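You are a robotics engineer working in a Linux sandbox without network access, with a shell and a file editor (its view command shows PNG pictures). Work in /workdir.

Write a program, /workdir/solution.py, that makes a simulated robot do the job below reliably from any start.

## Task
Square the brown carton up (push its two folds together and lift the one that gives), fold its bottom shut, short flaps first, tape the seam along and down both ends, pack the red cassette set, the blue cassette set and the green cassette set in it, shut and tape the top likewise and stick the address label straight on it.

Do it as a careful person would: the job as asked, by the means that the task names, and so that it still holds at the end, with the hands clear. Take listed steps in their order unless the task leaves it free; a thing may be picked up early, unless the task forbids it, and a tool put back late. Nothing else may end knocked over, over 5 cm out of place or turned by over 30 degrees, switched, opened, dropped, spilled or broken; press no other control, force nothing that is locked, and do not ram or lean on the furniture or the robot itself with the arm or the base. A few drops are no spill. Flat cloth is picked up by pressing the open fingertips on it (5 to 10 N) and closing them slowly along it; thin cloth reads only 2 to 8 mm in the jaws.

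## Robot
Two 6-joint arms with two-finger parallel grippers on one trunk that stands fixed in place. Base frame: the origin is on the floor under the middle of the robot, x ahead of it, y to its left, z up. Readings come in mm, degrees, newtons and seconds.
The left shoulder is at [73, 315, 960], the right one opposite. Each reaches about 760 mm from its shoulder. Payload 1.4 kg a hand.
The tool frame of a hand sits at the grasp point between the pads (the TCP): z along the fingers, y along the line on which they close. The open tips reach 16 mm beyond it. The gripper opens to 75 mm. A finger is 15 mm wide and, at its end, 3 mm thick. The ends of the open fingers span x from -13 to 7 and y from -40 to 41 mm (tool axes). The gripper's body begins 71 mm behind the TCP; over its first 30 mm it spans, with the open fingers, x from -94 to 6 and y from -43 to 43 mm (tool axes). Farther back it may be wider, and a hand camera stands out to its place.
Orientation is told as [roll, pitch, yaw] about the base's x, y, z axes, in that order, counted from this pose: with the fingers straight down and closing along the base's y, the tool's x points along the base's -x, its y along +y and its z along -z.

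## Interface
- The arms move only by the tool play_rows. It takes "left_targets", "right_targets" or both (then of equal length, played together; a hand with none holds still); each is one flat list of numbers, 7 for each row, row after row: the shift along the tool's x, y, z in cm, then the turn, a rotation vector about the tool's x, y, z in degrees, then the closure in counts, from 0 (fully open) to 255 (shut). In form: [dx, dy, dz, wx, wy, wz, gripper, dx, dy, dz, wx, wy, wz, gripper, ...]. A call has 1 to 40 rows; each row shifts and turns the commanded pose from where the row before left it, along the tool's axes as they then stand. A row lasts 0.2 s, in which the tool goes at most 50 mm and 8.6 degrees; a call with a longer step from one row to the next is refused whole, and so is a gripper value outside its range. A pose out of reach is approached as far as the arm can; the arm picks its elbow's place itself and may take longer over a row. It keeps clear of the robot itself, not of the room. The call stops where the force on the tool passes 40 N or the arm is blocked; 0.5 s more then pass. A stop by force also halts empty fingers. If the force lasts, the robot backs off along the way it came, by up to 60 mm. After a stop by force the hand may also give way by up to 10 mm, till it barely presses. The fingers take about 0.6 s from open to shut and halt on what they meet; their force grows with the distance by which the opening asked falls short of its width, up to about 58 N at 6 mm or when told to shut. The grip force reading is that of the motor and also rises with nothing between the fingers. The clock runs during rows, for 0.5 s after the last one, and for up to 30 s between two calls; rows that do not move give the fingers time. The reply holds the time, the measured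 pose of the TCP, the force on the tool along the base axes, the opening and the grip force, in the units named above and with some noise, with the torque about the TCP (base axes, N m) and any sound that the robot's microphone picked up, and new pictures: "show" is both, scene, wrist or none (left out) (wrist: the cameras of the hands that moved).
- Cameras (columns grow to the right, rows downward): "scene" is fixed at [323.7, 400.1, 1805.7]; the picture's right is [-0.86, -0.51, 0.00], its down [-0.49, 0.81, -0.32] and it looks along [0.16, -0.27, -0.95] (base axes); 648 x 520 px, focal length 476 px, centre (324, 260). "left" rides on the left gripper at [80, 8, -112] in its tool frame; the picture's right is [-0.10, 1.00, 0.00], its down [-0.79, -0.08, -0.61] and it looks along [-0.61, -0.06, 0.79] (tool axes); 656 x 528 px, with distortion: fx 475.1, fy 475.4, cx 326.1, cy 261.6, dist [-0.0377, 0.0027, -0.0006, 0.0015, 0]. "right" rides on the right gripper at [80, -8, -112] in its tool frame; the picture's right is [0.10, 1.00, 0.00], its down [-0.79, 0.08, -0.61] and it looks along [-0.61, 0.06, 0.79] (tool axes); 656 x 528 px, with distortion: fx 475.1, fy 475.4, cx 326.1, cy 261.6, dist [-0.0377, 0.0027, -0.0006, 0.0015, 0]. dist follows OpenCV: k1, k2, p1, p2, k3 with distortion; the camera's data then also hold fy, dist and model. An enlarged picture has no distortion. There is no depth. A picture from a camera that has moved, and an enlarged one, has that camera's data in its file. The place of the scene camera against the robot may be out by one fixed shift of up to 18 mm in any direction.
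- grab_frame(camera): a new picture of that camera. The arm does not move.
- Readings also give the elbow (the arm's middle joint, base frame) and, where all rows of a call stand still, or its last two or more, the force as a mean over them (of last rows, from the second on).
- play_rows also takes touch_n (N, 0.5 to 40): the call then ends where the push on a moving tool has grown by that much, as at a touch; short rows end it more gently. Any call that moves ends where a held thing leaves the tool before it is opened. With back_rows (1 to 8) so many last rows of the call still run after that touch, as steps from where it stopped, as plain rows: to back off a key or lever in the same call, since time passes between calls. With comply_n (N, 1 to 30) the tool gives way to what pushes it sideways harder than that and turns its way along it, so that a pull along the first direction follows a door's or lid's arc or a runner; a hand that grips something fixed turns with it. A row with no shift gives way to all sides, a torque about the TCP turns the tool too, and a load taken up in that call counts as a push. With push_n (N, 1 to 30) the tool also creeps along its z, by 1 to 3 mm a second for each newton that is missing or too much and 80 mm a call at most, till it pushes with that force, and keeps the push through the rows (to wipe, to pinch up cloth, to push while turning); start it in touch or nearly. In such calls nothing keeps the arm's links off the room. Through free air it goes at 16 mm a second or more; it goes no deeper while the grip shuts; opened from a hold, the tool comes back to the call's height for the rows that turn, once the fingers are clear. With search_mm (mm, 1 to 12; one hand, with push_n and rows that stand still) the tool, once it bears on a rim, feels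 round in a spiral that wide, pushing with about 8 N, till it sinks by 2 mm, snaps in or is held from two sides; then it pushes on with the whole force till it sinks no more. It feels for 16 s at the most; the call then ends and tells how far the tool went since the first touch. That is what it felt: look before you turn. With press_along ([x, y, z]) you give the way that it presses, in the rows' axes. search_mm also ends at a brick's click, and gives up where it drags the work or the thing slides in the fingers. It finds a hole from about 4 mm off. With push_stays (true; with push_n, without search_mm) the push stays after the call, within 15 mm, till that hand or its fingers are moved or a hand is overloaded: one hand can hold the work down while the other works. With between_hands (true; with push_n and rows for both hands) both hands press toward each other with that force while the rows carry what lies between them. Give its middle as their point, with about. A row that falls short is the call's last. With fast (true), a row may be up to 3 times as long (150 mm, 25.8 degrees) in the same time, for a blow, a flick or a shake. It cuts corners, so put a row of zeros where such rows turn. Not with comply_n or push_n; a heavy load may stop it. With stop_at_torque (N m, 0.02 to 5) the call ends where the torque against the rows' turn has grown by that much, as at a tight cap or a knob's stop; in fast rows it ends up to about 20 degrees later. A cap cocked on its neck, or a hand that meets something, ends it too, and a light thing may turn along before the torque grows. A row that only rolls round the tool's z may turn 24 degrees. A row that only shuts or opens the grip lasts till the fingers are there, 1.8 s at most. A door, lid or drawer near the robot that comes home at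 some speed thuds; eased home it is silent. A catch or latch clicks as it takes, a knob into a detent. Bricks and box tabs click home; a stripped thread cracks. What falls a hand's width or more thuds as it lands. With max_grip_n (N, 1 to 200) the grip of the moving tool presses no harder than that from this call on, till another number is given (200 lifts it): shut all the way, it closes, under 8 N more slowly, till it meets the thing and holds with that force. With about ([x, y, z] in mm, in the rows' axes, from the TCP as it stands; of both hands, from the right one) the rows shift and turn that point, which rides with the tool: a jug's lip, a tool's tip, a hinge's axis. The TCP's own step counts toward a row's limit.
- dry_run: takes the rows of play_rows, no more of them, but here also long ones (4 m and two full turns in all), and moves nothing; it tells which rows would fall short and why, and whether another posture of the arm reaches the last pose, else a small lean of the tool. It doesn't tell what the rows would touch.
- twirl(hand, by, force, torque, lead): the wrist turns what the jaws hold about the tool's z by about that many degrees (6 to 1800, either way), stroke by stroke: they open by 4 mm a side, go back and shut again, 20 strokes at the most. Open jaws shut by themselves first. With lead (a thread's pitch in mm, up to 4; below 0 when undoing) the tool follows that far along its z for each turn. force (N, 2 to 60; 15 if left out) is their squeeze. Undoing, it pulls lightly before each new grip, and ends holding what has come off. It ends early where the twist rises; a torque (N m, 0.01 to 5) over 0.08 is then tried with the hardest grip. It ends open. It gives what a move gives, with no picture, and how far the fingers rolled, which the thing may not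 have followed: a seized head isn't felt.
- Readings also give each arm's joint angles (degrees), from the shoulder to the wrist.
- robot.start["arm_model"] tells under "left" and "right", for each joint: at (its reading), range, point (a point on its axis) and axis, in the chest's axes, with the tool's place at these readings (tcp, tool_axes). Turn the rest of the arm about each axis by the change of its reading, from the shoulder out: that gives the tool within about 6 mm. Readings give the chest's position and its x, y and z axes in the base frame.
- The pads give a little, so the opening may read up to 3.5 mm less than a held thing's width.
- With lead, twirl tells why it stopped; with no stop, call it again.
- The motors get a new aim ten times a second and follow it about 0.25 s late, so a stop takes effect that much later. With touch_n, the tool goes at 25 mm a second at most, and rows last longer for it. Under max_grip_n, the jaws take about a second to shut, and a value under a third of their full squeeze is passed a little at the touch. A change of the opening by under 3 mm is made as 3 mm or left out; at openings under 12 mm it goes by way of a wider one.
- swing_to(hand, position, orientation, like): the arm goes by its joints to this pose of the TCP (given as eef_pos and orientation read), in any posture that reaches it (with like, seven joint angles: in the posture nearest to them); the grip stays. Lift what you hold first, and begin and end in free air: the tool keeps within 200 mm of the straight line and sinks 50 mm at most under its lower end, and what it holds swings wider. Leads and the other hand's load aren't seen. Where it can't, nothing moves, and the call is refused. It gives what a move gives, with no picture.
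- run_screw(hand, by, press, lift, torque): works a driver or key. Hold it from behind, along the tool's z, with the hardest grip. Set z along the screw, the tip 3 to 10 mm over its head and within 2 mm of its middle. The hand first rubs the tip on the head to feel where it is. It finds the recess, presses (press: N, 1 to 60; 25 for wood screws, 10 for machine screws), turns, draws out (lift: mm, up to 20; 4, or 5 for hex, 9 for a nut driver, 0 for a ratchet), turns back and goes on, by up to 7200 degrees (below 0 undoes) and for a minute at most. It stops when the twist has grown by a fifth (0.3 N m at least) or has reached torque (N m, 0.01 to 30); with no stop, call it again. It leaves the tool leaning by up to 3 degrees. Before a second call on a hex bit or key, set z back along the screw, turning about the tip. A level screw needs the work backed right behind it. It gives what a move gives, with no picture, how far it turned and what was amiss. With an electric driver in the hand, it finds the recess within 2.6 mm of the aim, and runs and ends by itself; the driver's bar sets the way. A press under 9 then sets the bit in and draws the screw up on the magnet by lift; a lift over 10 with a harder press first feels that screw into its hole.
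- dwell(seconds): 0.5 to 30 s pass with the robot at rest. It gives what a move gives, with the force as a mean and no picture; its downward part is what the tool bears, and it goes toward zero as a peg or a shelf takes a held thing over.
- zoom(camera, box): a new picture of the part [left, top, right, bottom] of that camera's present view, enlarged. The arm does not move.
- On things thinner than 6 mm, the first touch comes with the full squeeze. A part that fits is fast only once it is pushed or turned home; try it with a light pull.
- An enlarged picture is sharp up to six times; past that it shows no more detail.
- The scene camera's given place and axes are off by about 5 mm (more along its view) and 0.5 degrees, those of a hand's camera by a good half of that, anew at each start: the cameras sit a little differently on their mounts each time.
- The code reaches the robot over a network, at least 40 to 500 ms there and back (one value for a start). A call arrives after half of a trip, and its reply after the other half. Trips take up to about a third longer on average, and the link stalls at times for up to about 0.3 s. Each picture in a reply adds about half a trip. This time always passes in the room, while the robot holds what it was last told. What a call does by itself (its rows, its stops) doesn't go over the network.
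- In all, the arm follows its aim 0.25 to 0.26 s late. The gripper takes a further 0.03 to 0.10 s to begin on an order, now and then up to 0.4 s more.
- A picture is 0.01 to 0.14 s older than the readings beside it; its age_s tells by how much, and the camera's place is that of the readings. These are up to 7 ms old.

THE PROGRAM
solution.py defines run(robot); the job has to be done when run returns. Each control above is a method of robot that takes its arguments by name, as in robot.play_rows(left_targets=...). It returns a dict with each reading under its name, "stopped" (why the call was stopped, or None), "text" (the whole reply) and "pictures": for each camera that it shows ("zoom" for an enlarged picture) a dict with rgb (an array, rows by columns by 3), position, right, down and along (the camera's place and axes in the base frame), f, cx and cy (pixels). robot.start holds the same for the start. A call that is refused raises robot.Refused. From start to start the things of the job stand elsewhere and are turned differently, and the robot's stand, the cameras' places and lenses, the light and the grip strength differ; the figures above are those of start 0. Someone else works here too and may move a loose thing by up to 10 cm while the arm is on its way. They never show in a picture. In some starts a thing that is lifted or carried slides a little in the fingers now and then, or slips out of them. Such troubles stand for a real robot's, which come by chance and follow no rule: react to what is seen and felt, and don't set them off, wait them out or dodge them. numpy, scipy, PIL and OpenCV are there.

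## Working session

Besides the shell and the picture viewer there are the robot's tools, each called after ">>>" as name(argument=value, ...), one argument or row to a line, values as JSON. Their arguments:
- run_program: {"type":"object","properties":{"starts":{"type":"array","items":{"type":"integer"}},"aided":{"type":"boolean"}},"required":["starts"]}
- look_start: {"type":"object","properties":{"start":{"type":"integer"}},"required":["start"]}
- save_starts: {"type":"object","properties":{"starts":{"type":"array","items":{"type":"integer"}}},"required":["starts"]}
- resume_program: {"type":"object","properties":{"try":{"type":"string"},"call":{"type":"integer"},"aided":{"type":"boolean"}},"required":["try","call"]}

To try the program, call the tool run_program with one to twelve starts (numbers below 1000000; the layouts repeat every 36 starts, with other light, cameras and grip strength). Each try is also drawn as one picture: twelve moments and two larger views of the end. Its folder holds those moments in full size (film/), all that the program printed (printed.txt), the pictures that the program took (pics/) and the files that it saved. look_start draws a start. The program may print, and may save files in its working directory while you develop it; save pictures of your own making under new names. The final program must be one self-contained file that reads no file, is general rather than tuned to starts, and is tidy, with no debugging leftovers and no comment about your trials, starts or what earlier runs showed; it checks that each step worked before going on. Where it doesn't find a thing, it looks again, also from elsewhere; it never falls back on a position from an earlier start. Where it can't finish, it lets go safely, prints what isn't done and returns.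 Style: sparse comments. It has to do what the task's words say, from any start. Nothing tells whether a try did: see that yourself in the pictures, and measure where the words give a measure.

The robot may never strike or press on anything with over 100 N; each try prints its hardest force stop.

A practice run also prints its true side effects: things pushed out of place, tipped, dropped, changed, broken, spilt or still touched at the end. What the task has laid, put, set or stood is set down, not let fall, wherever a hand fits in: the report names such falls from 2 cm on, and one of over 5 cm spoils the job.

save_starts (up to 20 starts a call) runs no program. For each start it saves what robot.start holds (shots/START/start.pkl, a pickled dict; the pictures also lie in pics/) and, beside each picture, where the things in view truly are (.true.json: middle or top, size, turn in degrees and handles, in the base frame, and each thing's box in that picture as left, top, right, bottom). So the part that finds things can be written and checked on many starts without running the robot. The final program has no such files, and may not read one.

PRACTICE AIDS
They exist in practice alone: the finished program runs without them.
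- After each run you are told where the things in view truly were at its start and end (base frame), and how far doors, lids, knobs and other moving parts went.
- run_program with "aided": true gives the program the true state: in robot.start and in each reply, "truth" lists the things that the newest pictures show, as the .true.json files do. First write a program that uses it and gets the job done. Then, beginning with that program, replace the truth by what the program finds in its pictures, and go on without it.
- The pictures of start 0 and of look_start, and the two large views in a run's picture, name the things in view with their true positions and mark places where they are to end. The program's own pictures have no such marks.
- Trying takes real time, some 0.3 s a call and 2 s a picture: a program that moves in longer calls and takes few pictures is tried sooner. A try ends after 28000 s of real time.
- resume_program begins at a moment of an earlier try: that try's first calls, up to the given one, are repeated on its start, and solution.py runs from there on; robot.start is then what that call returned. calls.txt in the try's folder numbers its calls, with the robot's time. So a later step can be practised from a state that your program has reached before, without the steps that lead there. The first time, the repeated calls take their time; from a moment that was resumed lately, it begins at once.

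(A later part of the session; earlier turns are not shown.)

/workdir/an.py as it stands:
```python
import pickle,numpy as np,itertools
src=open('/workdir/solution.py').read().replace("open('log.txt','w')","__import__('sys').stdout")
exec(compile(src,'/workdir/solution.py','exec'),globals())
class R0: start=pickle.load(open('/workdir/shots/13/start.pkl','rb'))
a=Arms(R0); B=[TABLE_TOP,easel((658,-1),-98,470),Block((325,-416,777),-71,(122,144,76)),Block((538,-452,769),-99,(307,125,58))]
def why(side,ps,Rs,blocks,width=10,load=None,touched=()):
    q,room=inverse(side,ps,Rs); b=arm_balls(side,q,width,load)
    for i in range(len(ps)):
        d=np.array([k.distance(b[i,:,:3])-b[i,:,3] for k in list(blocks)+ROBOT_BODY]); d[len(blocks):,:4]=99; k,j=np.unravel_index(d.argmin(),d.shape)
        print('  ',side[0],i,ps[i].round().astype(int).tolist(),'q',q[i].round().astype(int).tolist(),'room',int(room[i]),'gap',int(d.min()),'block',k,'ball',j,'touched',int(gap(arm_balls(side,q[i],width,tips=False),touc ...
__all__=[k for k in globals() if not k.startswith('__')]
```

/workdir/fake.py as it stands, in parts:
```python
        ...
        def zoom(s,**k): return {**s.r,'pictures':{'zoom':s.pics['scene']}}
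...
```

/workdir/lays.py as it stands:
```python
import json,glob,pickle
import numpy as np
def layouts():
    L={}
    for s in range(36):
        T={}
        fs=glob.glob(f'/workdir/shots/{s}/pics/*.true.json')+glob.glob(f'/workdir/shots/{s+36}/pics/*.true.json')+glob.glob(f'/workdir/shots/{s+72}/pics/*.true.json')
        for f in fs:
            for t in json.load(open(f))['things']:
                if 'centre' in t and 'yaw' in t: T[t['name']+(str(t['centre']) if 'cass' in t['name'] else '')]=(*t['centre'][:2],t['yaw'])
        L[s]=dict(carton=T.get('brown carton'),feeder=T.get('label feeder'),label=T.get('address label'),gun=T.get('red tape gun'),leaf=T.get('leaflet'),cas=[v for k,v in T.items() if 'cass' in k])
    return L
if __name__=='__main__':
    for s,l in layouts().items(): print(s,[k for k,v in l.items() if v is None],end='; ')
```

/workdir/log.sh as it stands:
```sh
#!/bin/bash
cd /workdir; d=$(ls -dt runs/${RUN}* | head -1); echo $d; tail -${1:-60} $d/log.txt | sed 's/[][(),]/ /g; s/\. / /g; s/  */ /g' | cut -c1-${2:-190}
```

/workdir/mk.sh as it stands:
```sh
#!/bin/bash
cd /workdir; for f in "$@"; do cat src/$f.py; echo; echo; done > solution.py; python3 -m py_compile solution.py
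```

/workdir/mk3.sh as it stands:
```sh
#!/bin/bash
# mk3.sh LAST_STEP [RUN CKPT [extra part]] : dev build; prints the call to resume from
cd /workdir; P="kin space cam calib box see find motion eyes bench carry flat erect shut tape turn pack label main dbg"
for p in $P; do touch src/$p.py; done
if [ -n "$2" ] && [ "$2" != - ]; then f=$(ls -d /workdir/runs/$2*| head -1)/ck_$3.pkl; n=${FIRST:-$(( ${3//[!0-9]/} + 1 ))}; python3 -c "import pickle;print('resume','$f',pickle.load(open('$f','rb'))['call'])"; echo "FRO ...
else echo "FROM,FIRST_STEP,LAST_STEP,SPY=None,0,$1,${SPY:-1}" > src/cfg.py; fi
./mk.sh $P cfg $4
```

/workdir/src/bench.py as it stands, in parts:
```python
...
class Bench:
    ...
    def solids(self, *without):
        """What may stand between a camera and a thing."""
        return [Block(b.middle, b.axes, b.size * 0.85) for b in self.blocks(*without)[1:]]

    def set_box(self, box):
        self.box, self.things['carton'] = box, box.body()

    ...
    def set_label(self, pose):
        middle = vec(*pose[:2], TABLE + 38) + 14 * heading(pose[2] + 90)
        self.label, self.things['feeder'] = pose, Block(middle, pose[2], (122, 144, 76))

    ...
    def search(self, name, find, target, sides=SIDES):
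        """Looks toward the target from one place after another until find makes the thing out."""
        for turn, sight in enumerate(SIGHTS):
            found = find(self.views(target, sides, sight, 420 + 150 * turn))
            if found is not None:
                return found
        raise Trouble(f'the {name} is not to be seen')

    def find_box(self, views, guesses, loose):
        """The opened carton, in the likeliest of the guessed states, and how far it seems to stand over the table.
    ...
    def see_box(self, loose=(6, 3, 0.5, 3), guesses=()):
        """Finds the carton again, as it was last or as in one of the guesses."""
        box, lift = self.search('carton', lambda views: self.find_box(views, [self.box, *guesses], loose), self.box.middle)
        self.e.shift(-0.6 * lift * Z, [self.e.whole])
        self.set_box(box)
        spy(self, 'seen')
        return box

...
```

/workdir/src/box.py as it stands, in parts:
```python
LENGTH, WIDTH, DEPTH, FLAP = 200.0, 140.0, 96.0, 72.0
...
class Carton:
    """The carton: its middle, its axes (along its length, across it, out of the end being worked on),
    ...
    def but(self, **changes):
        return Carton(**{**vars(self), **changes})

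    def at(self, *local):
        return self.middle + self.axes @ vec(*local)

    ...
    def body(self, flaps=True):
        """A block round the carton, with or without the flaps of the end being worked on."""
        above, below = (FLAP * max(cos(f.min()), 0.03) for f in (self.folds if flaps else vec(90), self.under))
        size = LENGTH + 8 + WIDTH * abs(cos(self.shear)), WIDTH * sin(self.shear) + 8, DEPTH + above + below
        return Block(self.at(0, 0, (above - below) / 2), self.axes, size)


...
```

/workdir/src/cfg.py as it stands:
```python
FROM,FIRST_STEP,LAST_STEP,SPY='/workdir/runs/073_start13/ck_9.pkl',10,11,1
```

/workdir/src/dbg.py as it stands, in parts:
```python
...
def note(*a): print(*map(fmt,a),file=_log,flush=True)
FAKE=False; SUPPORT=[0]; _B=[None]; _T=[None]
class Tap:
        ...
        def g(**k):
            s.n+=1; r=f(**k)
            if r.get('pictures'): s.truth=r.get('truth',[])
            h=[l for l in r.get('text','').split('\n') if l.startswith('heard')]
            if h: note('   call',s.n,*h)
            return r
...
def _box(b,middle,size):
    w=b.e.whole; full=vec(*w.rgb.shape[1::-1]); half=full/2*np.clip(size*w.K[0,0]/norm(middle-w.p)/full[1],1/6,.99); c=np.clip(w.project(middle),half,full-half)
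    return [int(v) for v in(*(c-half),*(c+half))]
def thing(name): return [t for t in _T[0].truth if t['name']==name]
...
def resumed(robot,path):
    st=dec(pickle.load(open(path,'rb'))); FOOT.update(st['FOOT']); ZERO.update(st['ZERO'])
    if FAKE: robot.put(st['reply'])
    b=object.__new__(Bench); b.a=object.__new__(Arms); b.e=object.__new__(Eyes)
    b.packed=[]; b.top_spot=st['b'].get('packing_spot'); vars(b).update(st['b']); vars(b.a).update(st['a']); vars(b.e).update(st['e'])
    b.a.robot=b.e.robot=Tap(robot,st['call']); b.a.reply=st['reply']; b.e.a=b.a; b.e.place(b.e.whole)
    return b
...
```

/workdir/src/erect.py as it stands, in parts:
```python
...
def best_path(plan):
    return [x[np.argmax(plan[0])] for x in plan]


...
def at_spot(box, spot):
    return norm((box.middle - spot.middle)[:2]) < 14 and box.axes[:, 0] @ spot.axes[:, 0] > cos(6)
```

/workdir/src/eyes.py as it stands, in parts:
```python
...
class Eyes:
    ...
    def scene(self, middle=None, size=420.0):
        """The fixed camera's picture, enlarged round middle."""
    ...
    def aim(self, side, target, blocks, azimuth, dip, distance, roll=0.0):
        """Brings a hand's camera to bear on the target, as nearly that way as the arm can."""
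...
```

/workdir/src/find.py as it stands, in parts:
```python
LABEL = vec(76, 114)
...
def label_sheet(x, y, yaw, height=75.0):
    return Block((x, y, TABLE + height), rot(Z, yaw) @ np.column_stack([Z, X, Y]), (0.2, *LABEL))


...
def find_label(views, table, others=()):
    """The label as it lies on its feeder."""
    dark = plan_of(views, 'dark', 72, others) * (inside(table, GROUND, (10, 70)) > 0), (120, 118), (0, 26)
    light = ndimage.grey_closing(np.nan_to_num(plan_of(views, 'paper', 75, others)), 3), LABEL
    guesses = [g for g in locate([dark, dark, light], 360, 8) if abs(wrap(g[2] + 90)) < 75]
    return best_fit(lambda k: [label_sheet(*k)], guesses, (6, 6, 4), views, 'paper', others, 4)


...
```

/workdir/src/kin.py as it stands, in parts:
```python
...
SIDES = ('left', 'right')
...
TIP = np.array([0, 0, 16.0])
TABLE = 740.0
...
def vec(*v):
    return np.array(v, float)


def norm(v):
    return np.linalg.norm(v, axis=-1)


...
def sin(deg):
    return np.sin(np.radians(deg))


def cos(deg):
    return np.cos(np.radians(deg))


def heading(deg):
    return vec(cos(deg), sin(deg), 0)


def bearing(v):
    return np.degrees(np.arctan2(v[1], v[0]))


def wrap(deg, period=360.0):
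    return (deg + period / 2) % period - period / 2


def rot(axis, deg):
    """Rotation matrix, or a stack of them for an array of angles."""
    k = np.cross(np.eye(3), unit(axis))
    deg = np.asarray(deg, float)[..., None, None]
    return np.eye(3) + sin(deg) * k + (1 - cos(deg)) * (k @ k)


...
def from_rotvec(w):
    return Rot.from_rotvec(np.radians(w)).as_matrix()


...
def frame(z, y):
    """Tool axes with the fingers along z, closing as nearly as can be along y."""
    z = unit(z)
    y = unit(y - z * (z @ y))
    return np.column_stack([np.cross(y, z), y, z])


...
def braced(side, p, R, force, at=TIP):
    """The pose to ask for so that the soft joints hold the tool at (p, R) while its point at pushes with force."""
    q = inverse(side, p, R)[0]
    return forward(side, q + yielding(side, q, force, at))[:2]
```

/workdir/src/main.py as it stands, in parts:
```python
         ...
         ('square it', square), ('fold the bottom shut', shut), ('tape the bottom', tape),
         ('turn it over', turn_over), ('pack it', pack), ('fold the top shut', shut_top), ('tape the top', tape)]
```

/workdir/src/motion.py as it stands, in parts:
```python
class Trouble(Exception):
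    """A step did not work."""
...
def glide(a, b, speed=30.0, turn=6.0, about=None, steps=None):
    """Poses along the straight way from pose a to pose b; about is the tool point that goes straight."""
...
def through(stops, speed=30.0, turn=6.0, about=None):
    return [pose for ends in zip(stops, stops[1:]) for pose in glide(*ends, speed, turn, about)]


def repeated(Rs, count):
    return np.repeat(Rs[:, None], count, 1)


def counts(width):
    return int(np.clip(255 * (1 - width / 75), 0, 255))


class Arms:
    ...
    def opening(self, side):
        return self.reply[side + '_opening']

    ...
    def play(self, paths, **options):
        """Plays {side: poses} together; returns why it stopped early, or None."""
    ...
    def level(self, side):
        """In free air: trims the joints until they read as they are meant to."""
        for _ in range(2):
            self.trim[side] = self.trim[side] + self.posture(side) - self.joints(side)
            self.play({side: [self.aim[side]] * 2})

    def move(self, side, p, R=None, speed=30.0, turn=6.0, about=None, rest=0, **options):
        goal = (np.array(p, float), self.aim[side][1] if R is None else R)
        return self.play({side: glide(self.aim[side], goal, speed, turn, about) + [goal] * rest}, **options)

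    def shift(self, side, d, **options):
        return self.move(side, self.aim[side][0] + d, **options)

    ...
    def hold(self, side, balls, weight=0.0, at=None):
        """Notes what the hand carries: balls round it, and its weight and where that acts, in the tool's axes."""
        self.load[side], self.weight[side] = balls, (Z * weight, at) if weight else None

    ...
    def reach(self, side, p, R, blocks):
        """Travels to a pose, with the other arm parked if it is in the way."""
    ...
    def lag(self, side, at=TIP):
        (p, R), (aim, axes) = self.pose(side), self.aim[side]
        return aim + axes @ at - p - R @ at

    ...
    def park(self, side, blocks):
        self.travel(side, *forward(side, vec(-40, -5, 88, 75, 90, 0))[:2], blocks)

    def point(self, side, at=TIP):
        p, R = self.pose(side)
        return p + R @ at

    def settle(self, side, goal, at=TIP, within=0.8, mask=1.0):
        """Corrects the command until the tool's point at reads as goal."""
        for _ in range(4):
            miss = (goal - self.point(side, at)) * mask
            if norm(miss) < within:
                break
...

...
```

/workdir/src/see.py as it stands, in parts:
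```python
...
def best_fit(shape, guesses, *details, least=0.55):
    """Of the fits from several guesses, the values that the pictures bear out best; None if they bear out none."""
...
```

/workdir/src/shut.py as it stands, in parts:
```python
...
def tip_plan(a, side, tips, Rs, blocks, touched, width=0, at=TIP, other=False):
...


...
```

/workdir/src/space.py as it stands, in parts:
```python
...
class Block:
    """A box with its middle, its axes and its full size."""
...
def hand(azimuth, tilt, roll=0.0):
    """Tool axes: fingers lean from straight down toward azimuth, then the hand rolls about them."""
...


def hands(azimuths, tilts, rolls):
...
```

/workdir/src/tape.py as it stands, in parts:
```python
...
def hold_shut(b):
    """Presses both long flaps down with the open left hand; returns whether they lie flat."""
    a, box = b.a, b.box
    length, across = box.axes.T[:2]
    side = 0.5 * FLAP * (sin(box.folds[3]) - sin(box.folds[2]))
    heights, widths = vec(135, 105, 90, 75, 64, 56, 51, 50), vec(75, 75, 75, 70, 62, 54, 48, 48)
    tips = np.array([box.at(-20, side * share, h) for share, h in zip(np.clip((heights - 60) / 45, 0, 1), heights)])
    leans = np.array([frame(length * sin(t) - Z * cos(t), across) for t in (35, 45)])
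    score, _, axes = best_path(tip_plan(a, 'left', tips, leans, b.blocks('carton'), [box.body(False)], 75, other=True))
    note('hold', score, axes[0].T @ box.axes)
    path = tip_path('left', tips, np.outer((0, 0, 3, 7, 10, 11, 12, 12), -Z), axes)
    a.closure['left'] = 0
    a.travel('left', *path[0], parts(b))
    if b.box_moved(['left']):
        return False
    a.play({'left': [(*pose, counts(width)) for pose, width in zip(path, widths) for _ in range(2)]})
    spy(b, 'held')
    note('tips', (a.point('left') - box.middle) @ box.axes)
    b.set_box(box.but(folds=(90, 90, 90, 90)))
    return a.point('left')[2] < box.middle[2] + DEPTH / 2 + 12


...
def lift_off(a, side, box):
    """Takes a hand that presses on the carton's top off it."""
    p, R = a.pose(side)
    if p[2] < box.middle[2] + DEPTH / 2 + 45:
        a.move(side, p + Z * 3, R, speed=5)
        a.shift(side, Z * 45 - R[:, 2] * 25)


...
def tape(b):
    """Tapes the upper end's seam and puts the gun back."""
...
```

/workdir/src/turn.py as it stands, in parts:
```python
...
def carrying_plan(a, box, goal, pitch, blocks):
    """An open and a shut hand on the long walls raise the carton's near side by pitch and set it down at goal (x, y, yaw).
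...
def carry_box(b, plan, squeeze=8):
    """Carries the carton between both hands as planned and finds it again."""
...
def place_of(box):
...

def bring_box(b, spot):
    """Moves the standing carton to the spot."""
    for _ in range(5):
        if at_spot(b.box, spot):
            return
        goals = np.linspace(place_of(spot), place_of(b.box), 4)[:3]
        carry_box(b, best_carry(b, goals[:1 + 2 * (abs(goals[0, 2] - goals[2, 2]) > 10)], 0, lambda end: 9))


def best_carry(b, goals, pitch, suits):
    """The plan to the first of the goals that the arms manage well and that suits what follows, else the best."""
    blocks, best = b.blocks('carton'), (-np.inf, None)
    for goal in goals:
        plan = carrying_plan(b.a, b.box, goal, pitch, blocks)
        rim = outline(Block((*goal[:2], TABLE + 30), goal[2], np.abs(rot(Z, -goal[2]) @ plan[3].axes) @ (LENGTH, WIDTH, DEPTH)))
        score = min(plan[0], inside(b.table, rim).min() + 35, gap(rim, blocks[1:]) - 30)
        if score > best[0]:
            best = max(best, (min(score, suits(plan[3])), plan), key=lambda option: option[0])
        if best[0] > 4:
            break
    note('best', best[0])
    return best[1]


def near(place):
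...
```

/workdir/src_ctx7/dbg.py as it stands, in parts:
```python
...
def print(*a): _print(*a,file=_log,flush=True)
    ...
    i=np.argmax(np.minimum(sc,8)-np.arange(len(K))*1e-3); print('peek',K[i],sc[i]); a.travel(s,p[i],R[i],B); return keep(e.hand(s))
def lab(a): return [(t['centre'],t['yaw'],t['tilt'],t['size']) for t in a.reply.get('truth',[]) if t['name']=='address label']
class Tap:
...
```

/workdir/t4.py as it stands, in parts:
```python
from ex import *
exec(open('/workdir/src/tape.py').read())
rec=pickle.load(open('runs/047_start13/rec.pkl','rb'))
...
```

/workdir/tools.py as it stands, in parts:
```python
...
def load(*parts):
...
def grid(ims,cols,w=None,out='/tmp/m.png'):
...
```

```bash
cd /workdir && python3 - <<'E'
import re
p='src/tape.py'; s=open(p).read()
s=s.replace("""for t in (35, 45)])
    score, _, axes = best_path(tip_plan(a, 'left', tips, leans, b.blocks('carton'), [box.body(False)], 75, other=True))""",
"""for t in (40, 45, 35)])
    scores, ps, Rs = tip_plan(a, 'left', tips, leans, b.blocks('carton'), [box.body(False)], 75, other=True)
    score, _, axes = best_path((np.minimum(scores, (8, 7, 3)), ps, Rs))""")
s=s.replace("""        a.move(side, p + Z * 3, R, speed=5)
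        a.shift(side, Z * 45 - R[:, 2] * 25)""","""        a.move(side, p + Z * 10, R, speed=5)
        a.shift(side, Z * 15 - R[:, 2] * 55)""")
open(p,'w').write(s)
p='src/main.py'; s=open(p).read()
s=s.replace("('tape the top', tape)]","('tape the top', tape),\n         ('stick the label on', stick_label)]")
open(p,'w').write(s)
E
cat > src/label.py <<'E'
LABEL_PLACE, PEEL = (455, -60, 5), np.array([(0, 10), (0, 25), (5, 45), (25, 70), (55, 100), (55, 130)])
SHEET = np.column_stack([Z, X, Y])


def label_grip(label, bend, skew, flip):
    """One finger rests on the label's overhanging end while the other one bends that end up against it.

    Returns the hand's poses at three openings, and where the peeled label's middle and axes will be in its frame."""
    u, v = heading(label[2]), heading(label[2] + 90)
    R = rot(u, -bend) @ frame(v * cos(skew) - u * sin(skew), Z * flip)
    tip = vec(*label[:2], TABLE + 76.5 + 5 * abs(sin(skew))) - v * 41
    axes = R.T @ rot(u, -bend - 6) @ rot(Z, label[2])
    return [(tip - R @ (TIP + Y * flip * width / 2), R) for width in (32, 20, 10, 0)], (TIP + axes[:, 1] * 39, axes)


def peeling(label, pose):
    return [(pose[0] + heading(label[2] + 90) * ahead + Z * up, pose[1]) for ahead, up in PEEL]


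def peeling_score(b, grip):
    closing = label_grip(b.label, *grip)[0]
    ps, Rs = map(np.array, zip(closing[0], *peeling(b.label, closing[-1])))
    return b.a.score('right', ps[None], Rs[None], 32, b.blocks('feeder', 'carton'), [b.things['feeder']], False)[0]


def laying_plan(a, box, held, blocks):
    """The label's free end meets the top first; the hand then sinks round it and draws back from under it.

    Returns the score, the hand's poses and the place where the label comes to lie."""
    (middle, axes), options = held, []
    free = (middle - TIP) @ axes[:, 1] + LABEL[1] / 2
    root = middle + axes[:, 1] * (LABEL[1] / 2 - free)
    for turn, side, tilt in itertools.product((-90, 90), (-24, 24), (40, 45, 50)):
        lying_axes, place = box.axes @ rot(Z, turn), box.at(0, side, DEPTH / 2 + 1.5)
        arc = [(free * cos(t) - 0.08 * (tilt - t), free * sin(t)) for t in np.linspace(tilt, 5, 9)]
        way = [np.add(arc[0], (0, 28)), *arc, np.add(arc[-1], (30, 6)), np.add(arc[-1], (60, 36))]
        R = lying_axes @ rot(X, -tilt) @ axes.T
        ps = np.array([place + lying_axes[:, 1] * (LABEL[1] / 2 - back) + Z * up - R @ root for back, up in way])
        score = a.score('right', ps[None], repeated(R[None], len(ps)), 10, blocks, [box.body(False)], False)[0]
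        options.append((min(score, 8) - (tilt - 40) / 5, [(p, R) for p in ps], (place, lying_axes)))
    return max(options, key=lambda option: option[0])


def label_again(b, views):
    others = b.solids('feeder')
    pose = best_fit(lambda k: [label_sheet(*k)], [b.label], (4, 4, 2), views, 'paper', others, 4, least=0.7)
    return find_label(views, b.table, others) if pose is None else pose


def best_label_grip(b):
    grips = sorted(itertools.product((60, 68, 75), (0, -15, 15, -30, 30, -45, 45), (1, -1)), key=lambda g: g[0] + abs(g[1]) / 5)
    box, blocks = Carton((*LABEL_PLACE[:2], TABLE + 50), LABEL_PLACE[2], folds=[90] * 4, under=[90] * 4), b.blocks('carton')
    best = -np.inf, None
    for grip in grips:
        score = peeling_score(b, grip)
        if score > best[0]:
            best = max(best, (min(score, laying_plan(b.a, box, label_grip(b.label, *grip)[1], blocks)[0] + 3), grip), key=lambda option: option[0])
        if best[0] > 5:
            break
    note('label grip', best)
    return best[1]


def peel_label(b):
    """Peels the label off its feeder; returns where it should be in the hand's frame."""
    a = b.a
    for _ in range(5):
        old, grip = b.label, best_label_grip(b)
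        p, R = label_grip(old, *grip)[0][0]
        a.closure['right'] = counts(32)
        a.reach('right', p + Z * 45, R, b.blocks())
        a.level('right')
        pose = label_again(b, [b.e.hand('right'), b.e.scene(p, 380)])
        note('label', old, pose, [(t['centre'], t['yaw']) for t in thing('address label')])
        b.set_label(b.search('label', lambda views: label_again(b, views), p, ['right']) if pose is None else pose)
        if pose is None or norm(b.label - old) > 10:
            continue
        closing, held = label_grip(b.label, *grip)
        a.move('right', *closing[0], speed=8)
        a.settle('right', closing[0][0], np.zeros(3))
        trim = a.aim['right'][0] - closing[0][0]
        lspy(b, 'open')
        for (p, R), width in zip(closing[1:], (20, 10, 0)):
            a.play({'right': [(p + trim, R, counts(width))] * 2}, max_grip_n=25)
        lspy(b, 'pinched')
        a.play({'right': through([a.aim['right'], *peeling(b.label, a.aim['right'])], 6)})
        lspy(b, 'peeled')
        return held
    raise Trouble('the label keeps being moved')


def label_in_hand(b, held, views):
    """Where the views show the label in the hand's frame, or None."""
    p, R = b.a.pose('right')
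    moved = lambda k: (held[0] + held[1] @ k[:3], held[1] @ from_rotvec(k[3:]))
    shape = lambda k: [Block(p + R @ moved(k)[0], R @ moved(k)[1] @ SHEET, (0.2, *LABEL))]
    k = best_fit(shape, [np.zeros(6)], (4, 5, 3, 4, 2, 3), views, 'paper', (), 4, least=0.6)
    note('in hand', k, SUPPORT[0], None if k is None else shape(k)[0].middle, [(t['centre'], t['yaw'], t['tilt']) for t in thing('address label')])
    return None if k is None else moved(k)


def lay_label(b, held):
    """Sticks the held label on the carton's top; returns its place there, or None if the hand has no label."""
    a, b.a.load['right'] = b.a, None
    for attempt in range(5):
        score, poses, place = laying_plan(a, b.box, held, b.blocks('carton'))
        note('lay', score, poses[0][0], poses[0][1][:, 2])
        corners = held[0] + np.array(list(itertools.product((-30, 30), (0, 48), (0,)))) @ held[1].T
        a.hold('right', np.column_stack([corners, np.full(4, 12)]))
        a.reach('right', *poses[0], b.blocks())
        a.level('right')
        a.hold('right', None)
        old, views = b.box, b.views(place[0] + Z * 30, ['left'], ((25, 55, 330), (0, 70, 380))[attempt % 2], 340)
        found = b.find_box(views, [old], (5, 3, 0.3, 0.1))
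        b.set_box(b.see_box((5, 3, 0.3, 0.1)) if found is None else found[0])
        if norm(b.box.middle - old.middle) > 12 or b.box.axes[:, 0] @ old.axes[:, 0] < cos(6):
            continue
        seen = label_in_hand(b, held, views)
        if seen is not None:
            break
        if attempt % 2:
            return None
    else:
        raise Trouble('the carton keeps being moved')
    score, poses, place = laying_plan(a, b.box, seen, b.blocks('carton'))
    a.move('right', *poses[0])
    a.level('right')
    lspy(b, 'hover')
    a.play({'right': through(poses[:-2], 4)})
    lspy(b, 'down')
    a.grip('right', 10)
    a.play({'right': glide(*poses[-3:-1], 3) + glide(*poses[-2:], 8)})
    lspy(b, 'laid')
    return place


def press_label(b, place):
    """Dabs the label down with the shut right hand."""
    a, (middle, axes) = b.a, place
    spots = [middle + axes @ vec(x * (-1) ** i, y, 0) for i, y in enumerate((48, 24, 0, -24, -48)) for x in (-27, 0, 27)]
    leans = hands(range(-30, 61, 30), (10, 25), (0, -45, 45))
    scores, _, Rs = tip_plan(a, 'right', np.array(spots), leans, b.blocks('carton'), [b.box.body(False)], other=True)
    R = Rs[np.argmax(scores), 0]
    a.closure['right'] = 255
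    a.reach('right', spots[0] + Z * 25 - R @ TIP, R, b.blocks())
    path = []
    for spot in spots:
        over, on = (spot + Z * 9 - R @ TIP, R), braced('right', spot - Z * 2 - R @ TIP, R, -Z * 7)
        path += [over, over, *glide(over, on, 5), on, on, over, over]
    a.play({'right': path})
    a.shift('right', Z * 50)


def label_askew(b, place):
    """By how many degrees the label lies askew on the carton; None if it is not to be seen there."""
    views = b.views(place[0], ['left'], (0, 70, 380), 340)
    found = b.find_box(views, [b.box], (3, 2, 0.3, 0.1))
    box = b.box if found is None else found[0]
    guess = *place[0][:2], bearing(place[1][:, 0])
    pose = best_fit(lambda k: [label_sheet(*k, place[0][2] - TABLE)], [guess], (8, 8, 5), views, 'paper', (), 4, least=0.7)
    note('label lies', pose, guess, SUPPORT[0], box.middle, bearing(box.axes[:, 0]), [(t['centre'], t['yaw'], t['tilt']) for t in thing('address label')])
    return None if pose is None else abs(wrap(pose[2] - bearing(box.axes[:, 0]), 90))


def stick_label(b):
    a = b.a
    for _ in range(3):
        held = label_grip(b.label, *best_label_grip(b))[1]
        layable = lambda box: laying_plan(a, box, held, b.blocks('carton'))[0]
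        for _ in range(3):
            if layable(b.box) < 3:
                goals = np.linspace(LABEL_PLACE, place_of(b.box), 4)[1:3]
                carry_box(b, best_carry(b, [*near(LABEL_PLACE)[:12], *goals], 0, lambda end: max(layable(end), 1)))
        for side in SIDES:
            a.park(side, b.blocks())
        place = lay_label(b, peel_label(b))
        if place is not None:
            press_label(b, place)
            a.park('right', b.blocks())
            askew = label_askew(b, place)
            if askew is None or askew > 8:
                raise Trouble('the label does not lie straight on the carton')
            return
        a.grip('right', 32)
    raise Trouble('the label does not come off its feeder')
E
cat >> src/dbg.py <<'E'
def lspy(b,tag=''):
    if FAKE: return
    a=b.a
    if SPY: a.robot.zoom(camera='scene',box=_box(b,a.point('right'),330))
    note('  #%d'%_T[0].n,tag,'tip',a.point('right'),[(t['centre'],t['yaw'],t['tilt']) for t in thing('address label')] if SPY else '',a.lag('right'),a.opening('right'))
E
./mk3.sh 12 074 11 && cat > /tmp/t.py <<'E'
import sys; sys.path.insert(0,'/workdir')
from an import *
import glob,time
b=resumed(R0,glob.glob('/workdir/runs/074*')[0]+'/ck_11.pkl')
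t=time.time(); g=best_label_grip(b); print(g,time.time()-t, b.label)
held=label_grip(b.label,*g)[1]
print(laying_plan(b.a,b.box,held,b.blocks('carton'))[0])
layable=lambda box: laying_plan(b.a,box,held,b.blocks('carton'))[0]
goals = np.linspace(LABEL_PLACE, place_of(b.box), 4)[1:3]
p=best_carry(b, [*near(LABEL_PLACE)[:12], *goals], 0, lambda end: max(layable(end), 1)); print(p[0],place_of(p[3]),layable(p[3]),time.time()-t)
E
OMP_NUM_THREADS=1 python3 /tmp/t.py
```

```text
resume /workdir/runs/074_start13/ck_11.pkl 874
label grip (5.1 (60 0 1))
(60, 0, 1) 0.018001079559326172 [ 293.6 -429.3  -71.8]
-49.60261706933767
best 1
8.220831586107934 [462.5 -73.5 -12.8] -28.547718535592765 3.746781587600708
```

```bash
cd /workdir && cat > /tmp/t.py <<'E'
import sys; sys.path.insert(0,'/workdir')
from an import *
import glob,time
b=resumed(R0,glob.glob('/workdir/runs/074*')[0]+'/ck_11.pkl')
for g in (60,0,1),(60,0,-1),(60,15,1),(60,-15,1),(60,-15,-1),(60,15,-1):
  held=label_grip(b.label,*g)[1]; print(g,peeling_score(b,g))
  for x,y in (455,-60),(455,10),(480,-100),(500,-150),(430,-100):
    print('  ',x,y,[int(laying_plan(b.a,b.box.but(middle=vec(x,y,790),axes=yaw),held,b.blocks('carton'))[0]) for yaw in range(-50,71,10)])
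for goal in near(LABEL_PLACE)[:6]: print(goal,carrying_plan(b.a,b.box,goal,0,b.blocks('carton'))[0])
E
OMP_NUM_THREADS=1 python3 /tmp/t.py
```

```text
(60, 0, 1) 8.690290781626324
   455 -60 [-36, -53, -68, -48, -26, -6, 8, 8, 8, 8, 8, 8, 8]
   455 10 [-29, -45, -77, -56, -36, -15, 0, 8, 8, 8, 8, 8, 8]
   480 -100 [-47, -64, -55, -35, -14, 3, 8, 8, 8, 8, 8, 8, 8]
   500 -150 [-58, -61, -42, -20, -1, 8, 8, 8, 8, 8, 8, 8, 8]
   430 -100 [-32, -39, -53, -48, -26, -4, 7, 7, 8, 8, 8, 8, 8]
(60, 0, -1) -47.04814409532352
   455 -60 [-18, 7, 8, 8, 8, 8, 8, 8, 8, 8, 8, 0, -18]
   455 10 [-30, -14, 8, 8, 8, 8, 8, 8, 8, 8, 8, 8, -2]
   480 -100 [1, 8, 8, 8, 8, 8, 8, 8, 8, 8, 7, -9, -30]
   500 -150 [8, 8, 8, 8, 8, 8, 8, 8, 8, 8, -3, -23, -45]
   430 -100 [3, 8, 8, 8, 8, 8, 8, 8, 8, 8, 7, -8, -31]
(60, 15, 1) 15.0
   455 -60 [-57, -63, -45, -25, -8, 5, 8, 8, 8, 8, 8, 8, 8]
   455 10 [-48, -80, -52, -34, -16, -2, 8, 8, 8, 8, 8, 8, 8]
   480 -100 [-67, -52, -33, -15, 0, 8, 8, 8, 8, 8, 8, 8, 8]
   500 -150 [-58, -40, -20, -4, 8, 8, 8, 8, 8, 8, 8, 8, 8]
   430 -100 [-42, -55, -46, -25, -6, 6, 7, 8, 8, 8, 8, 8, 8]
(60, -15, 1) -9.466996884915563
   455 -60 [-16, -32, -50, -66, -48, -27, -3, 8, 8, 8, 8, 8, 8]
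   455 10 [-12, -34, -43, -59, -56, -37, -14, 4, 8, 8, 8, 8, 8]
   480 -100 [-25, -44, -61, -55, -36, -12, 7, 8, 8, 8, 8, 8, 8]
   500 -150 [-38, -55, -61, -43, -20, 1, 8, 8, 8, 8, 8, 8, 8]
   430 -100 [-15, -26, -36, -51, -48, -26, -1, 8, 7, 8, 8, 8, 8]
(60, -15, -1) -30.66944497624118
   455 -60 [-26, -22, -2, 8, 8, 8, 8, 8, 8, 8, 8, 8, -2]
   455 10 [-42, -26, -23, -5, 8, 8, 8, 8, 8, 8, 8, 8, 8]
   480 -100 [-22, -15, 8, 8, 8, 8, 8, 8, 8, 8, 8, 3, -11]
   500 -150 [-24, 3, 8, 8, 8, 8, 8, 8, 8, 8, 8, -5, -22]
   430 -100 [-17, -6, 7, 8, 8, 8, 8, 8, 8, 8, 7, 4, -9]
(60, 15, -1) -59.920239580050094
   455 -60 [8, 8, 8, 8, 8, 8, 8, 8, 8, 8, 3, -18, -40]
   455 10 [-6, 8, 8, 8, 8, 8, 8, 8, 8, 8, 8, 0, -20]
   480 -100 [8, 8, 8, 8, 8, 8, 8, 8, 8, 8, -8, -31, -52]
   500 -150 [8, 8, 8, 8, 8, 8, 8, 8, 8, -1, -23, -45, -68]
   430 -100 [8, 8, 8, 8, 8, 8, 8, 8, 8, 8, -6, -31, -52]
[455 -60   5] -6.942255984129233
[440 -60   5] -6.942255984129233
[470 -60   5] -6.942255984129233
[455 -85   5] -8.349683004534967
[455 -35   5] -7.92582550839667
[455 -60  -2] -5.825607584313971
```

```bash
cd /workdir && cat > /tmp/t.py <<'E'
import sys; sys.path.insert(0,'/workdir')
from an import *
import glob,time
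b=resumed(R0,glob.glob('/workdir/runs/074*')[0]+'/ck_11.pkl')
print(place_of(b.box))
for x,y in (440,-60),(470,-100),(500,-150),(440,-140),(470,-20):
    print('  ',x,y,[int(carrying_plan(b.a,b.box,(x,y,yaw),0,b.blocks('carton'))[0]) for yaw in range(-20,31,10)])
E
OMP_NUM_THREADS=1 python3 /tmp/t.py; ls runs/073*/pics | head -12
```

```text
[ 477.6 -100.6  -48.5]
   440 -60 [9, 3, -6, -12, -20, -21]
   470 -100 [-3, 1, -6, -19, -19, -19]
   500 -150 [-4, -6, -18, -18, -18, -17]
   440 -140 [-1, -5, -12, -28, -26, -25]
   470 -20 [9, 7, -5, -10, -13, -14]
507_zoom.json
507_zoom.png
513_left.json
513_left.png
515_right.json
515_right.png
516_zoom.json
516_zoom.png
518_zoom.json
518_zoom.png
520_zoom.json
520_zoom.png
```

```bash
cd /workdir && ls runs/058*/pics | head -20; cat tools.py | head -40
```

```text
000_left.json
000_left.png
000_right.json
000_right.png
000_scene.json
000_scene.png
001_scene.json
001_scene.png
005_scene.json
005_scene.png
006_zoom.json
006_zoom.png
007_zoom.json
007_zoom.png
008_zoom.json
008_zoom.png
012_left.json
012_left.png
015_left.json
015_left.png
import sys,json,pickle,glob,os
import numpy as np, cv2
from PIL import Image
def load(*parts):
    g={}
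    src='\n'.join(open(f'/workdir/src/{p}.py').read() for p in parts)
    open('/tmp/_loaded.py','w').write(src)
    exec(compile(src,'/tmp/_loaded.py','exec'),g)
    return g
def pic(path):
    d=json.load(open(path[:-4]+'.json')); d['rgb']=np.array(Image.open(path).convert('RGB')); return d
def draw(img,view,segs,col=(0,255,0)):
    for a,b in segs:
        u=view.project([a,b])
        if np.abs(u).max()<5000: cv2.line(img,tuple((u[0]*16).astype(int)),tuple((u[1]*16).astype(int)),col,1,cv2.LINE_AA,4)
def grid(ims,cols,w=None,out='/tmp/m.png'):
    if w: ims=[cv2.resize(i,(w,int(i.shape[0]*w/i.shape[1])),interpolation=cv2.INTER_AREA) for i in ims]
    W=max(i.shape[1] for i in ims);H=max(i.shape[0] for i in ims)
    m=np.zeros((H*((len(ims)+cols-1)//cols),W*cols,3),np.uint8)
    for k,i in enumerate(ims):
        if i.ndim==2: i=np.dstack([i]*3)
        m[H*(k//cols):H*(k//cols)+i.shape[0],W*(k%cols):W*(k%cols)+i.shape[1]]=i
    Image.fromarray(m).save(out)
def overlay(G,v,blocks,col=(0,255,0),size=None,centre=None,out=420,others=()):
    S=G['edge_samples'](blocks,5); blocks=[G['facing'](b,v.p) for b in blocks]; P,_=G['edge_points'](blocks,S); P=P[G['first_hit'](v.p,P,list(blocks)+list(others),.6)>1]
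    c=np.mean([b.middle for b in blocks],0) if centre is None else centre
    size=size or 2.2*np.linalg.norm(P-c,axis=1).max()
    k=out/(size*v.K[0,0]/max((c-v.p)@v.R[:,2],50)); u0=v.project(c); M=np.array([[k,0,out/2-k*u0[0]],[0,k,out/2-k*u0[1]]])
    img=cv2.warpAffine((v.rgb*(0.55+0.45*v.free[...,None])).astype(np.uint8),M,(out,out),flags=cv2.INTER_CUBIC)
    img=np.clip(img*1.25,0,255).astype(np.uint8)
    for u in v.project(P)*k+M[:,2]:
        if np.abs(u).max()<3000: cv2.circle(img,tuple(np.rint(u*16).astype(int)),10,col,-1,cv2.LINE_AA,4)
    return img
def all_views(G,d):
    V=[]
    with open(d+'/views.pkl','rb') as f:
        while True:
            try: x=pickle.load(f)
            except EOFError: break
            v=G['View'].__new__(G['View']); vars(v).update(x); v.rgb=cv2.imdecode(v.rgb,1); V.append(v)
```

```bash
cd /workdir && python3 - <<'E'
from tools import *
fs=sorted(glob.glob('runs/058*/pics/*_left.png'))
ims=[np.array(Image.open(f).convert('RGB')) for f in fs[5:7]]
grid(ims,2,560)
E
```

```text
(no output)
```

View /tmp/m.png

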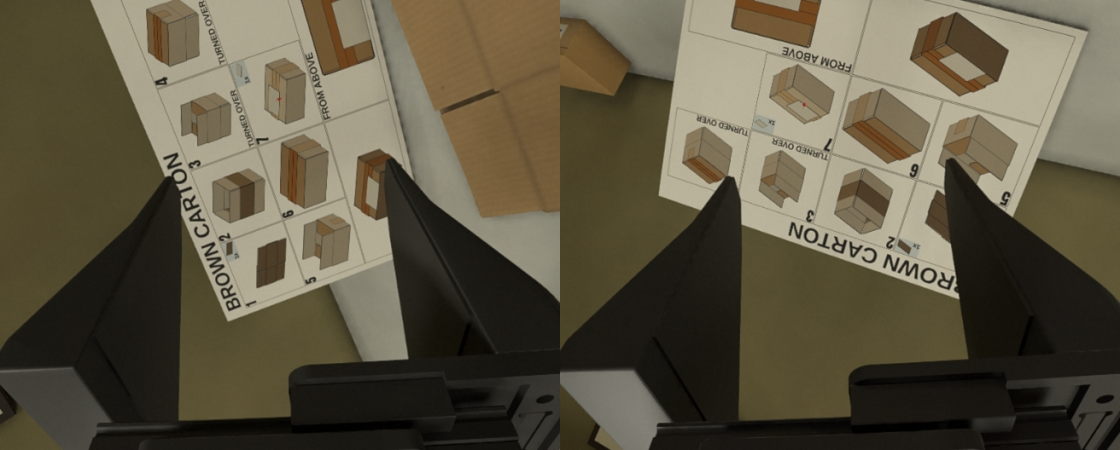

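```bash
cd /workdir && python3 - <<'E'
p='src/turn.py'; s=open(p).read()
s=s.replace('''def bring_box(b, spot):
    """Moves the standing carton to the spot."""
    for _ in range(5):
        if at_spot(b.box, spot):
            return''','''def bring_box(b, spot, enough=lambda box: False):
    """Moves the standing carton to the spot, or only till it stands well enough."""
    for _ in range(5):
        if at_spot(b.box, spot) or enough(b.box):
            return''')
open(p,'w').write(s)
p='src/label.py'; s=open(p).read()
s=s.replace("LABEL_PLACE, PEEL = (455, -60, 5), np.array(","LABEL_SPOT = Carton((460, -60, TABLE + 50), 15, folds=[90] * 4, under=[90] * 4)\nPEEL = np.array(")
s=s.replace("""    box, blocks = Carton((*LABEL_PLACE[:2], TABLE + 50), LABEL_PLACE[2], folds=[90] * 4, under=[90] * 4), b.blocks('carton')
    best = -np.inf, None""","""    blocks, best = b.blocks('carton'), (-np.inf, None)""")
s=s.replace("laying_plan(b.a, box, label_grip","laying_plan(b.a, LABEL_SPOT, label_grip")
s=s.replace("""        layable = lambda box: laying_plan(a, box, held, b.blocks('carton'))[0]
        for _ in range(3):
            if layable(b.box) < 3:
                goals = np.linspace(LABEL_PLACE, place_of(b.box), 4)[1:3]
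                carry_box(b, best_carry(b, [*near(LABEL_PLACE)[:12], *goals], 0, lambda end: max(layable(end), 1)))
""","""        bring_box(b, LABEL_SPOT, lambda box: laying_plan(a, box, held, b.blocks('carton'))[0] > 7)
""")
open(p,'w').write(s)
E
./mk3.sh 12 074 11 && OMP_NUM_THREADS=1 python3 fake.py 13 | tail -25 | cut -c1-220
```

```text
resume /workdir/runs/074_start13/ck_11.pkl 874
  lift 0.0 (100.0)
best 3.7
carry 3.7 [467.8 -78.1 789.2] [465.2 -72.  789.2] ([ 0.15 -0.97 -0.21] [ 0.11  0.97 -0.19])
moved? [0. 0. 0. 0.] 100.0 500.0
span [-11.   62.2  29.4] [ -1.4 -70.2  30.1]
span 132.7 131.7
span 132.7 131.4
  lift 0.0 (100.0)
best -0.4
carry -0.4 [465.2 -72.  789.2] [463.5 -68.  789.2] ([ 0.15 -0.96 -0.22] [ 0.09  0.99 -0.1 ])
  File "/workdir/solution.py", line 2472, in stick_label
    bring_box(b, LABEL_SPOT, lambda box: laying_plan(a, box, held, b.blocks('carton'))[0] > 7)
    ~~~~~~~~~^^^^^^^^^^^^^^^^^^^^^^^^^^^^^^^^^^^^^^^^^^^^^^^^^^^^^^^^^^^^^^^^^^^^^^^^^^^^^^^^^
  File "/workdir/solution.py", line 2222, in bring_box
    carry_box(b, best_carry(b, goals[:1 + 2 * (abs(goals[0, 2] - goals[2, 2]) > 10)], 0, lambda end: 9))
    ~~~~~~~~~^^^^^^^^^^^^^^^^^^^^^^^^^^^^^^^^^^^^^^^^^^^^^^^^^^^^^^^^^^^^^^^^^^^^^^^^^^^^^^^^^^^^^^^^^^^
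  File "/workdir/solution.py", line 2190, in carry_box
    a.travel_both({s: (ps[0], Rs[0]) for s, (ps, Rs) in plans.items()}, parts(b))
    ~~~~~~~~~~~~~^^^^^^^^^^^^^^^^^^^^^^^^^^^^^^^^^^^^^^^^^^^^^^^^^^^^^^^^^^^^^^^^
  File "/workdir/solution.py", line 1015, in travel_both
    raise Trouble('the arms cannot both get to their places')
Trouble: the arms cannot both get to their places


13 Trouble('the arms cannot both get to their places') 7s cpu 1419s sim 0 !!
```

```bash
cd /workdir && cat > /tmp/t.py <<'E'
import sys; sys.path.insert(0,'/workdir')
from an import *
import glob,time
b=resumed(R0,glob.glob('/workdir/runs/074*')[0]+'/ck_11.pkl')
held=label_grip(b.label,60,0,1)[1]
for x,y in (430,-100),(460,-100),(490,-100),(430,-40),(460,-40),(490,-40),(430,20),(460,20),(490,20),(460,70):
    bx=[b.box.but(middle=vec(x,y,790),axes=yaw) for yaw in range(-20,31,10)]
    print('  ',x,y,[int(carrying_plan(b.a,k,place_of(k),0,b.blocks('carton'))[0]) for k in bx],[int(laying_plan(b.a,k,held,b.blocks('carton'))[0]) for k in bx])
print({k:(v.middle.round(),v.size) for k,v in b.things.items()})
E
OMP_NUM_THREADS=1 python3 /tmp/t.py
```

```text
   430 -100 [5, 10, 0, 0, 0, 0] [-48, -26, -4, 7, 7, 8]
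   460 -100 [3, 3, 0, -1, 0, 0] [-40, -18, 0, 8, 8, 8]
   490 -100 [7, 3, 0, 0, 0, 2] [-32, -12, 4, 8, 8, 8]
   430 -40 [11, 9, 8, 6, 15, 15] [-56, -36, -14, 3, 8, 8]
   460 -40 [11, 9, 10, 7, 14, 10] [-49, -28, -8, 7, 8, 8]
   490 -40 [11, 10, 6, 12, 11, 11] [-42, -21, -3, 8, 8, 8]
   430 20 [15, 10, 15, 12, 15, 15] [-62, -43, -22, -4, 8, 8]
   460 20 [15, 10, 15, 12, 15, 15] [-56, -36, -16, 0, 8, 8]
   490 20 [15, 14, 15, 15, 15, 15] [-50, -29, -10, 4, 8, 8]
   460 70 [15, 13, 15, 15, 12, 15] [-60, -41, -21, -4, 8, 8]
{'leaflet': (array([764., -48., 831.]), array([470., 125., 325.])), 'carton': (array([ 478., -101.,  789.]), array([208.9, 148. , 100.3])), 'feeder': (array([ 307., -425.,  778.]), array([122., 144.,  76.])), 'gun': (array([ 517., -477.,  769.]), array([310., 128.,  58.]))}
```

```bash
cd /workdir && python3 - <<'E'
p='src/label.py'; s=open(p).read()
s=s.replace("LABEL_SPOT = Carton((460, -60, TABLE + 50), 15, folds=[90] * 4, under=[90] * 4)\n","LABEL_PLACE = 470, -20, 20\n")
s=s.replace("""def label_grip(""","""def shut_box(x, y, yaw):
    return Carton((x, y, TABLE + 50), yaw, folds=[90] * 4, under=[90] * 4)


def label_grip(""",1)
s=s.replace("laying_plan(b.a, LABEL_SPOT, label_grip","laying_plan(b.a, shut_box(*LABEL_PLACE), label_grip")
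s=s.replace("""        held = label_grip(b.label, *best_label_grip(b))[1]
        bring_box(b, LABEL_SPOT, lambda box: laying_plan(a, box, held, b.blocks('carton'))[0] > 7)
""","""        held, blocks = label_grip(b.label, *best_label_grip(b))[1], b.blocks('carton')
        layable = lambda box: laying_plan(a, box, held, blocks)[0]
        spot = max((shut_box(*place) for place in near(LABEL_PLACE)[:16]),
                   key=lambda box: min(layable(box), carrying_plan(a, box, place_of(box), 0, blocks)[0], 7))
        bring_box(b, spot, lambda box: layable(box) > 6)
""")
open(p,'w').write(s)
E
./mk3.sh 12 074 11 && OMP_NUM_THREADS=1 python3 fake.py 13 | grep -v 'span\|lift\|moved' | tail -25 | cut -c1-220
```

```text
resume /workdir/runs/074_start13/ck_11.pkl 874
>> 12 stick the label on
label grip (8.7 (60 0 1))
best 9
carry 9.2 [ 477.6 -100.6  789.2] [475.1 -73.7 789.2] ([ 0.09 -0.97 -0.21] [ 0.44  0.87 -0.21])
resync left [ 0.   0.2 -1.7  2.4  0.1 -1.8]
resync right [ 0.3 -0.1  1.2 -2.4  0.3  1.4]
best 9
carry 9.6 [475.1 -73.7 789.2] [473.4 -55.8 789.2] ([ 0.14 -0.98 -0.15] [ 0.22  0.95 -0.22])
best 3.7
carry 3.7 [473.4 -55.8 789.2] [472.3 -43.9 789.2] ([ 0.04 -0.97 -0.22] [ 0.07  0.98 -0.19])
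best 6.2
carry 6.2 [472.3 -43.9 789.2] [470.  -20.  789.2] ([-0.22 -0.95 -0.22] [ 0.37  0.9  -0.21])
label grip (8.7 (60 0 1))
label [ 293.6 -429.3  -71.8] [ 293.6 -429.3  -71.8] (((305.0 -424.0 815.0) -71.0))
lay 8.0 [450.2 -52.7 937.3] [ 0.78  0.28 -0.56]
in hand [0. 0. 0. 0. 0. 0.] 100.0 [490.7 -38.  903.3] (((305.0 -424.0 815.0) -71.0 0))
label lies [478.2 -42.6 -70. ] (478.2 -42.6 -70.0) 100.0 [470.  -20.  789.2] 20.0 (((305.0 -424.0 815.0) -71.0 0))

13 ok 12s cpu 1526s sim 0 !!
```

>>> resume_program(
  try="074_start13",
  call=874,
  aided=true,
)

```text
start 13: the program ran to its end; ended at 1465 s after 84 calls; force stops 0; side effects: post label is still touched; picture: runs/075_start13/film.png
truly, at the start (base frame, mm): brown carton middle [487.0, 71.0, 742.0], turned -88.0 degrees; cassette set middle [334.0, 405.0, 776.0], turned -81.0 degrees; brown carton inside top [444.0, 70.0, 813.0], turned -88.0 degrees; cassette set middle [346.0, 212.0, 776.0], turned 174.0 degrees; cassette set middle [508.0, 344.0, 776.0], turned -116.0 degrees; address label middle [305.0, -424.0, 815.0], turned -71.0 degrees; brown carton back bottom flap middle [408.0, -72.0, 751.0], turned to 0.0 degrees (shut 90.0, open 0.0); brown carton front bottom flap middle [403.0, 68.0, 742.0], turned to 0.0 degrees (shut 90.0, open 0.0); brown carton left bottom flap middle [406.0, 98.0, 748.0], turned to 0.0 degrees (shut 90.0, open 0.0); brown carton back wall middle [492.0, -68.0, 751.0], turned to 178.0 degrees (shut 90.0, open 0.0); brown carton left wall middle [485.0, 102.0, 748.0], turned to 2.0 degrees (shut 90.0, open 0.0); brown carton back top flap middle [576.0, -65.0, 751.0], turned to 0.0 degrees (shut 90.0, open 0.0); brown carton front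 top flap middle [570.0, 75.0, 742.0], turned to 0.0 degrees (shut 90.0, open 0.0); brown carton left top flap middle [565.0, 105.0, 748.0], turned to 0.0 degrees (shut 90.0, open 0.0); label feeder middle [330.0, -416.0, 777.0], turned -71.0 degrees
truly, at the end (base frame, mm): brown carton middle [280.0, 88.0, 790.0], turned 124.0 degrees; cassette set middle [580.0, 278.0, 758.0], turned -118.0 degrees; brown carton inside top [340.0, 128.0, 748.0], turned 124.0 degrees; cassette set middle [349.0, 440.0, 758.0], turned 159.0 degrees; cassette set middle [497.0, 401.0, 776.0], turned -92.0 degrees; address label middle [182.0, -402.0, 916.0], turned -52.0 degrees; label feeder middle [330.0, -416.0, 777.0], turned -71.0 degrees; brown carton right top flap middle [302.0, 183.0, 836.0], turned to 87.2 degrees (shut 90.0, open 0.0); brown carton right wall middle [282.0, 213.0, 790.0], turned to 89.4 degrees (shut 90.0, open 0.0); brown carton back top flap middle [375.0, 154.0, 861.0], turned to 50.5 degrees (shut 90.0, open 0.0); red tape gun middle [522.0, -488.0, 769.0], turned -96.0 degrees; brown carton front top flap middle [303.0, 103.0, 860.0], turned to 51.7 degrees (shut 90.0, open 0.0); brown carton back wall middle [398.0, 170.0, 790.0], turned to 90.6 degrees (shut 90.0, open 0.0)
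truly, parts that move: brown carton back bottom flap turns from 90 (shut) to 0 (open) degrees: 0 at the start, 0 to 90.2 on the way, 89.9 at the end; brown carton front bottom flap turns from 90 (shut) to 0 (open) degrees: 0 at the start, 0 to 90.2 on the way, 89.9 at the end; brown carton left bottom flap turns from 90 (shut) to 0 (open) degrees: 0 at the start, 0 to 89.8 on the way, 89.7 at the end; brown carton back wall turns from 90 (shut) to 0 (open) degrees: 178 at the start, 90.6 to 178 on the way, 90.6 at the end; brown carton left wall turns from 90 (shut) to 0 (open) degrees: 2 at the start, 2 to 89.4 on the way, 89.4 at the end; brown carton back top flap turns from 90 (shut) to 0 (open) degrees: 0 at the start, 0 to 90.3 on the way, 50.5 at the end; brown carton front top flap turns from 90 (shut) to 0 (open) degrees: 0 at the start, 0 to 90.3 on the way, 51.7 at the end; brown carton left top flap turns from 90 (shut) to 0 (open) degrees: 0 at the start, -0.1 to 96.5 on the way, 87.3 at the end
```

```bash
cd /workdir; RUN=075 ./log.sh 60 200; cat runs/075*/printed.txt | tail -5
```

```text
runs/075_start13
>> 12 stick the label on
label grip 8.7 60 0 1 
best 9
carry 9.2 477.6 -100.6 789.2 475.1 -73.7 789.2 0.09 -0.97 -0.21 0.44 0.87 -0.21 
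REACH approached as far as the arm can: row 10 row 10: joint 6 at its end 1 is at the shoulder ; short by 22.0 mm and 10.0 degrees right_eef_pos: 348.6 -192.1 1031.4 right_orientation: 2.5 -17.6 30.4 
STOP 1338.2 None
resync right -0 -1.1 0.1 1.8 0.5 -0.9 
moved? 0.01 0 -0.01 -0 0.0 980
 lift 0.5 1.5 24.7 17.0 
 lift -0.4 5.3 59.1 59.1 
 lift -0.7 0.9 74.1 71.2 
 seen 331.8 126.1 789.2 -55.8 90.4 91.4 89.8 88.3 90.6 | W 89.4 Fb:90 Lb:90 Rb:90 Bt:50 Ft:52 Lt:87 Rt:87 339 129 790 124.0 90 
label grip 8.7 60 0 1 
label 293.6 -429.3 -71.8 292.5 -426.2 -71.6 305.0 -424.0 815.0 -71.0 
 #916 open tip 241 -443.5 808.3 305.0 -424.0 815.0 -71.0 0 -2.9 -0.7 0.2 32.2
 #920 pinched tip 248.5 -440 814.5 305.0 -424.0 817.0 -71.0 0 2.8 0.3 2 12.9
 #922 peeled tip 307.3 -421.5 945.3 338.0 -415.0 900.0 -72.0 66 -3.8 -0.9 1.2 0.0
lay 8.0 328.7 88 937.3 -0.47 0.69 -0.56 
 lift -0.1 69.2 7.9 3.0 
in hand None 60.0 None 334.0 93.0 907.0 34.0 134 
lay 8.0 327.5 86 937.3 -0.47 0.68 -0.56 
 lift -1.3 72.3 
in hand None 60.0 None 332.0 93.0 909.0 34.0 129 
label grip 6.4 60 0 1 
label grip 6.4 60 0 1 
label 292.5 -426.2 -71.6 None 237.0 -449.0 795.0 -89.0 
Traceback most recent call last :
 File "solution.py" line 2611 in run
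 note '>>' i name ; step b ; save b i 
 ~~~~^^^
 File "solution.py" line 2482 in stick_label
 place = lay_label b peel_label b 
 ~~~~~~~~~~^^^
 File "solution.py" line 2382 in peel_label
 b.set_label b.search 'label' lambda views: label_again b views p 'right' if pose is None else pose 
 ~~~~~~~~^^^^^^^^^^^^^^^^^^^^^^^^^^^^^^^^^^^^^^^^^^^^^^^^^^^^^^^^^^^^
 File "solution.py" line 1181 in search
 raise Trouble f'the {name} is not to be seen' 
<run_path>.Trouble: the label is not to be seen
```

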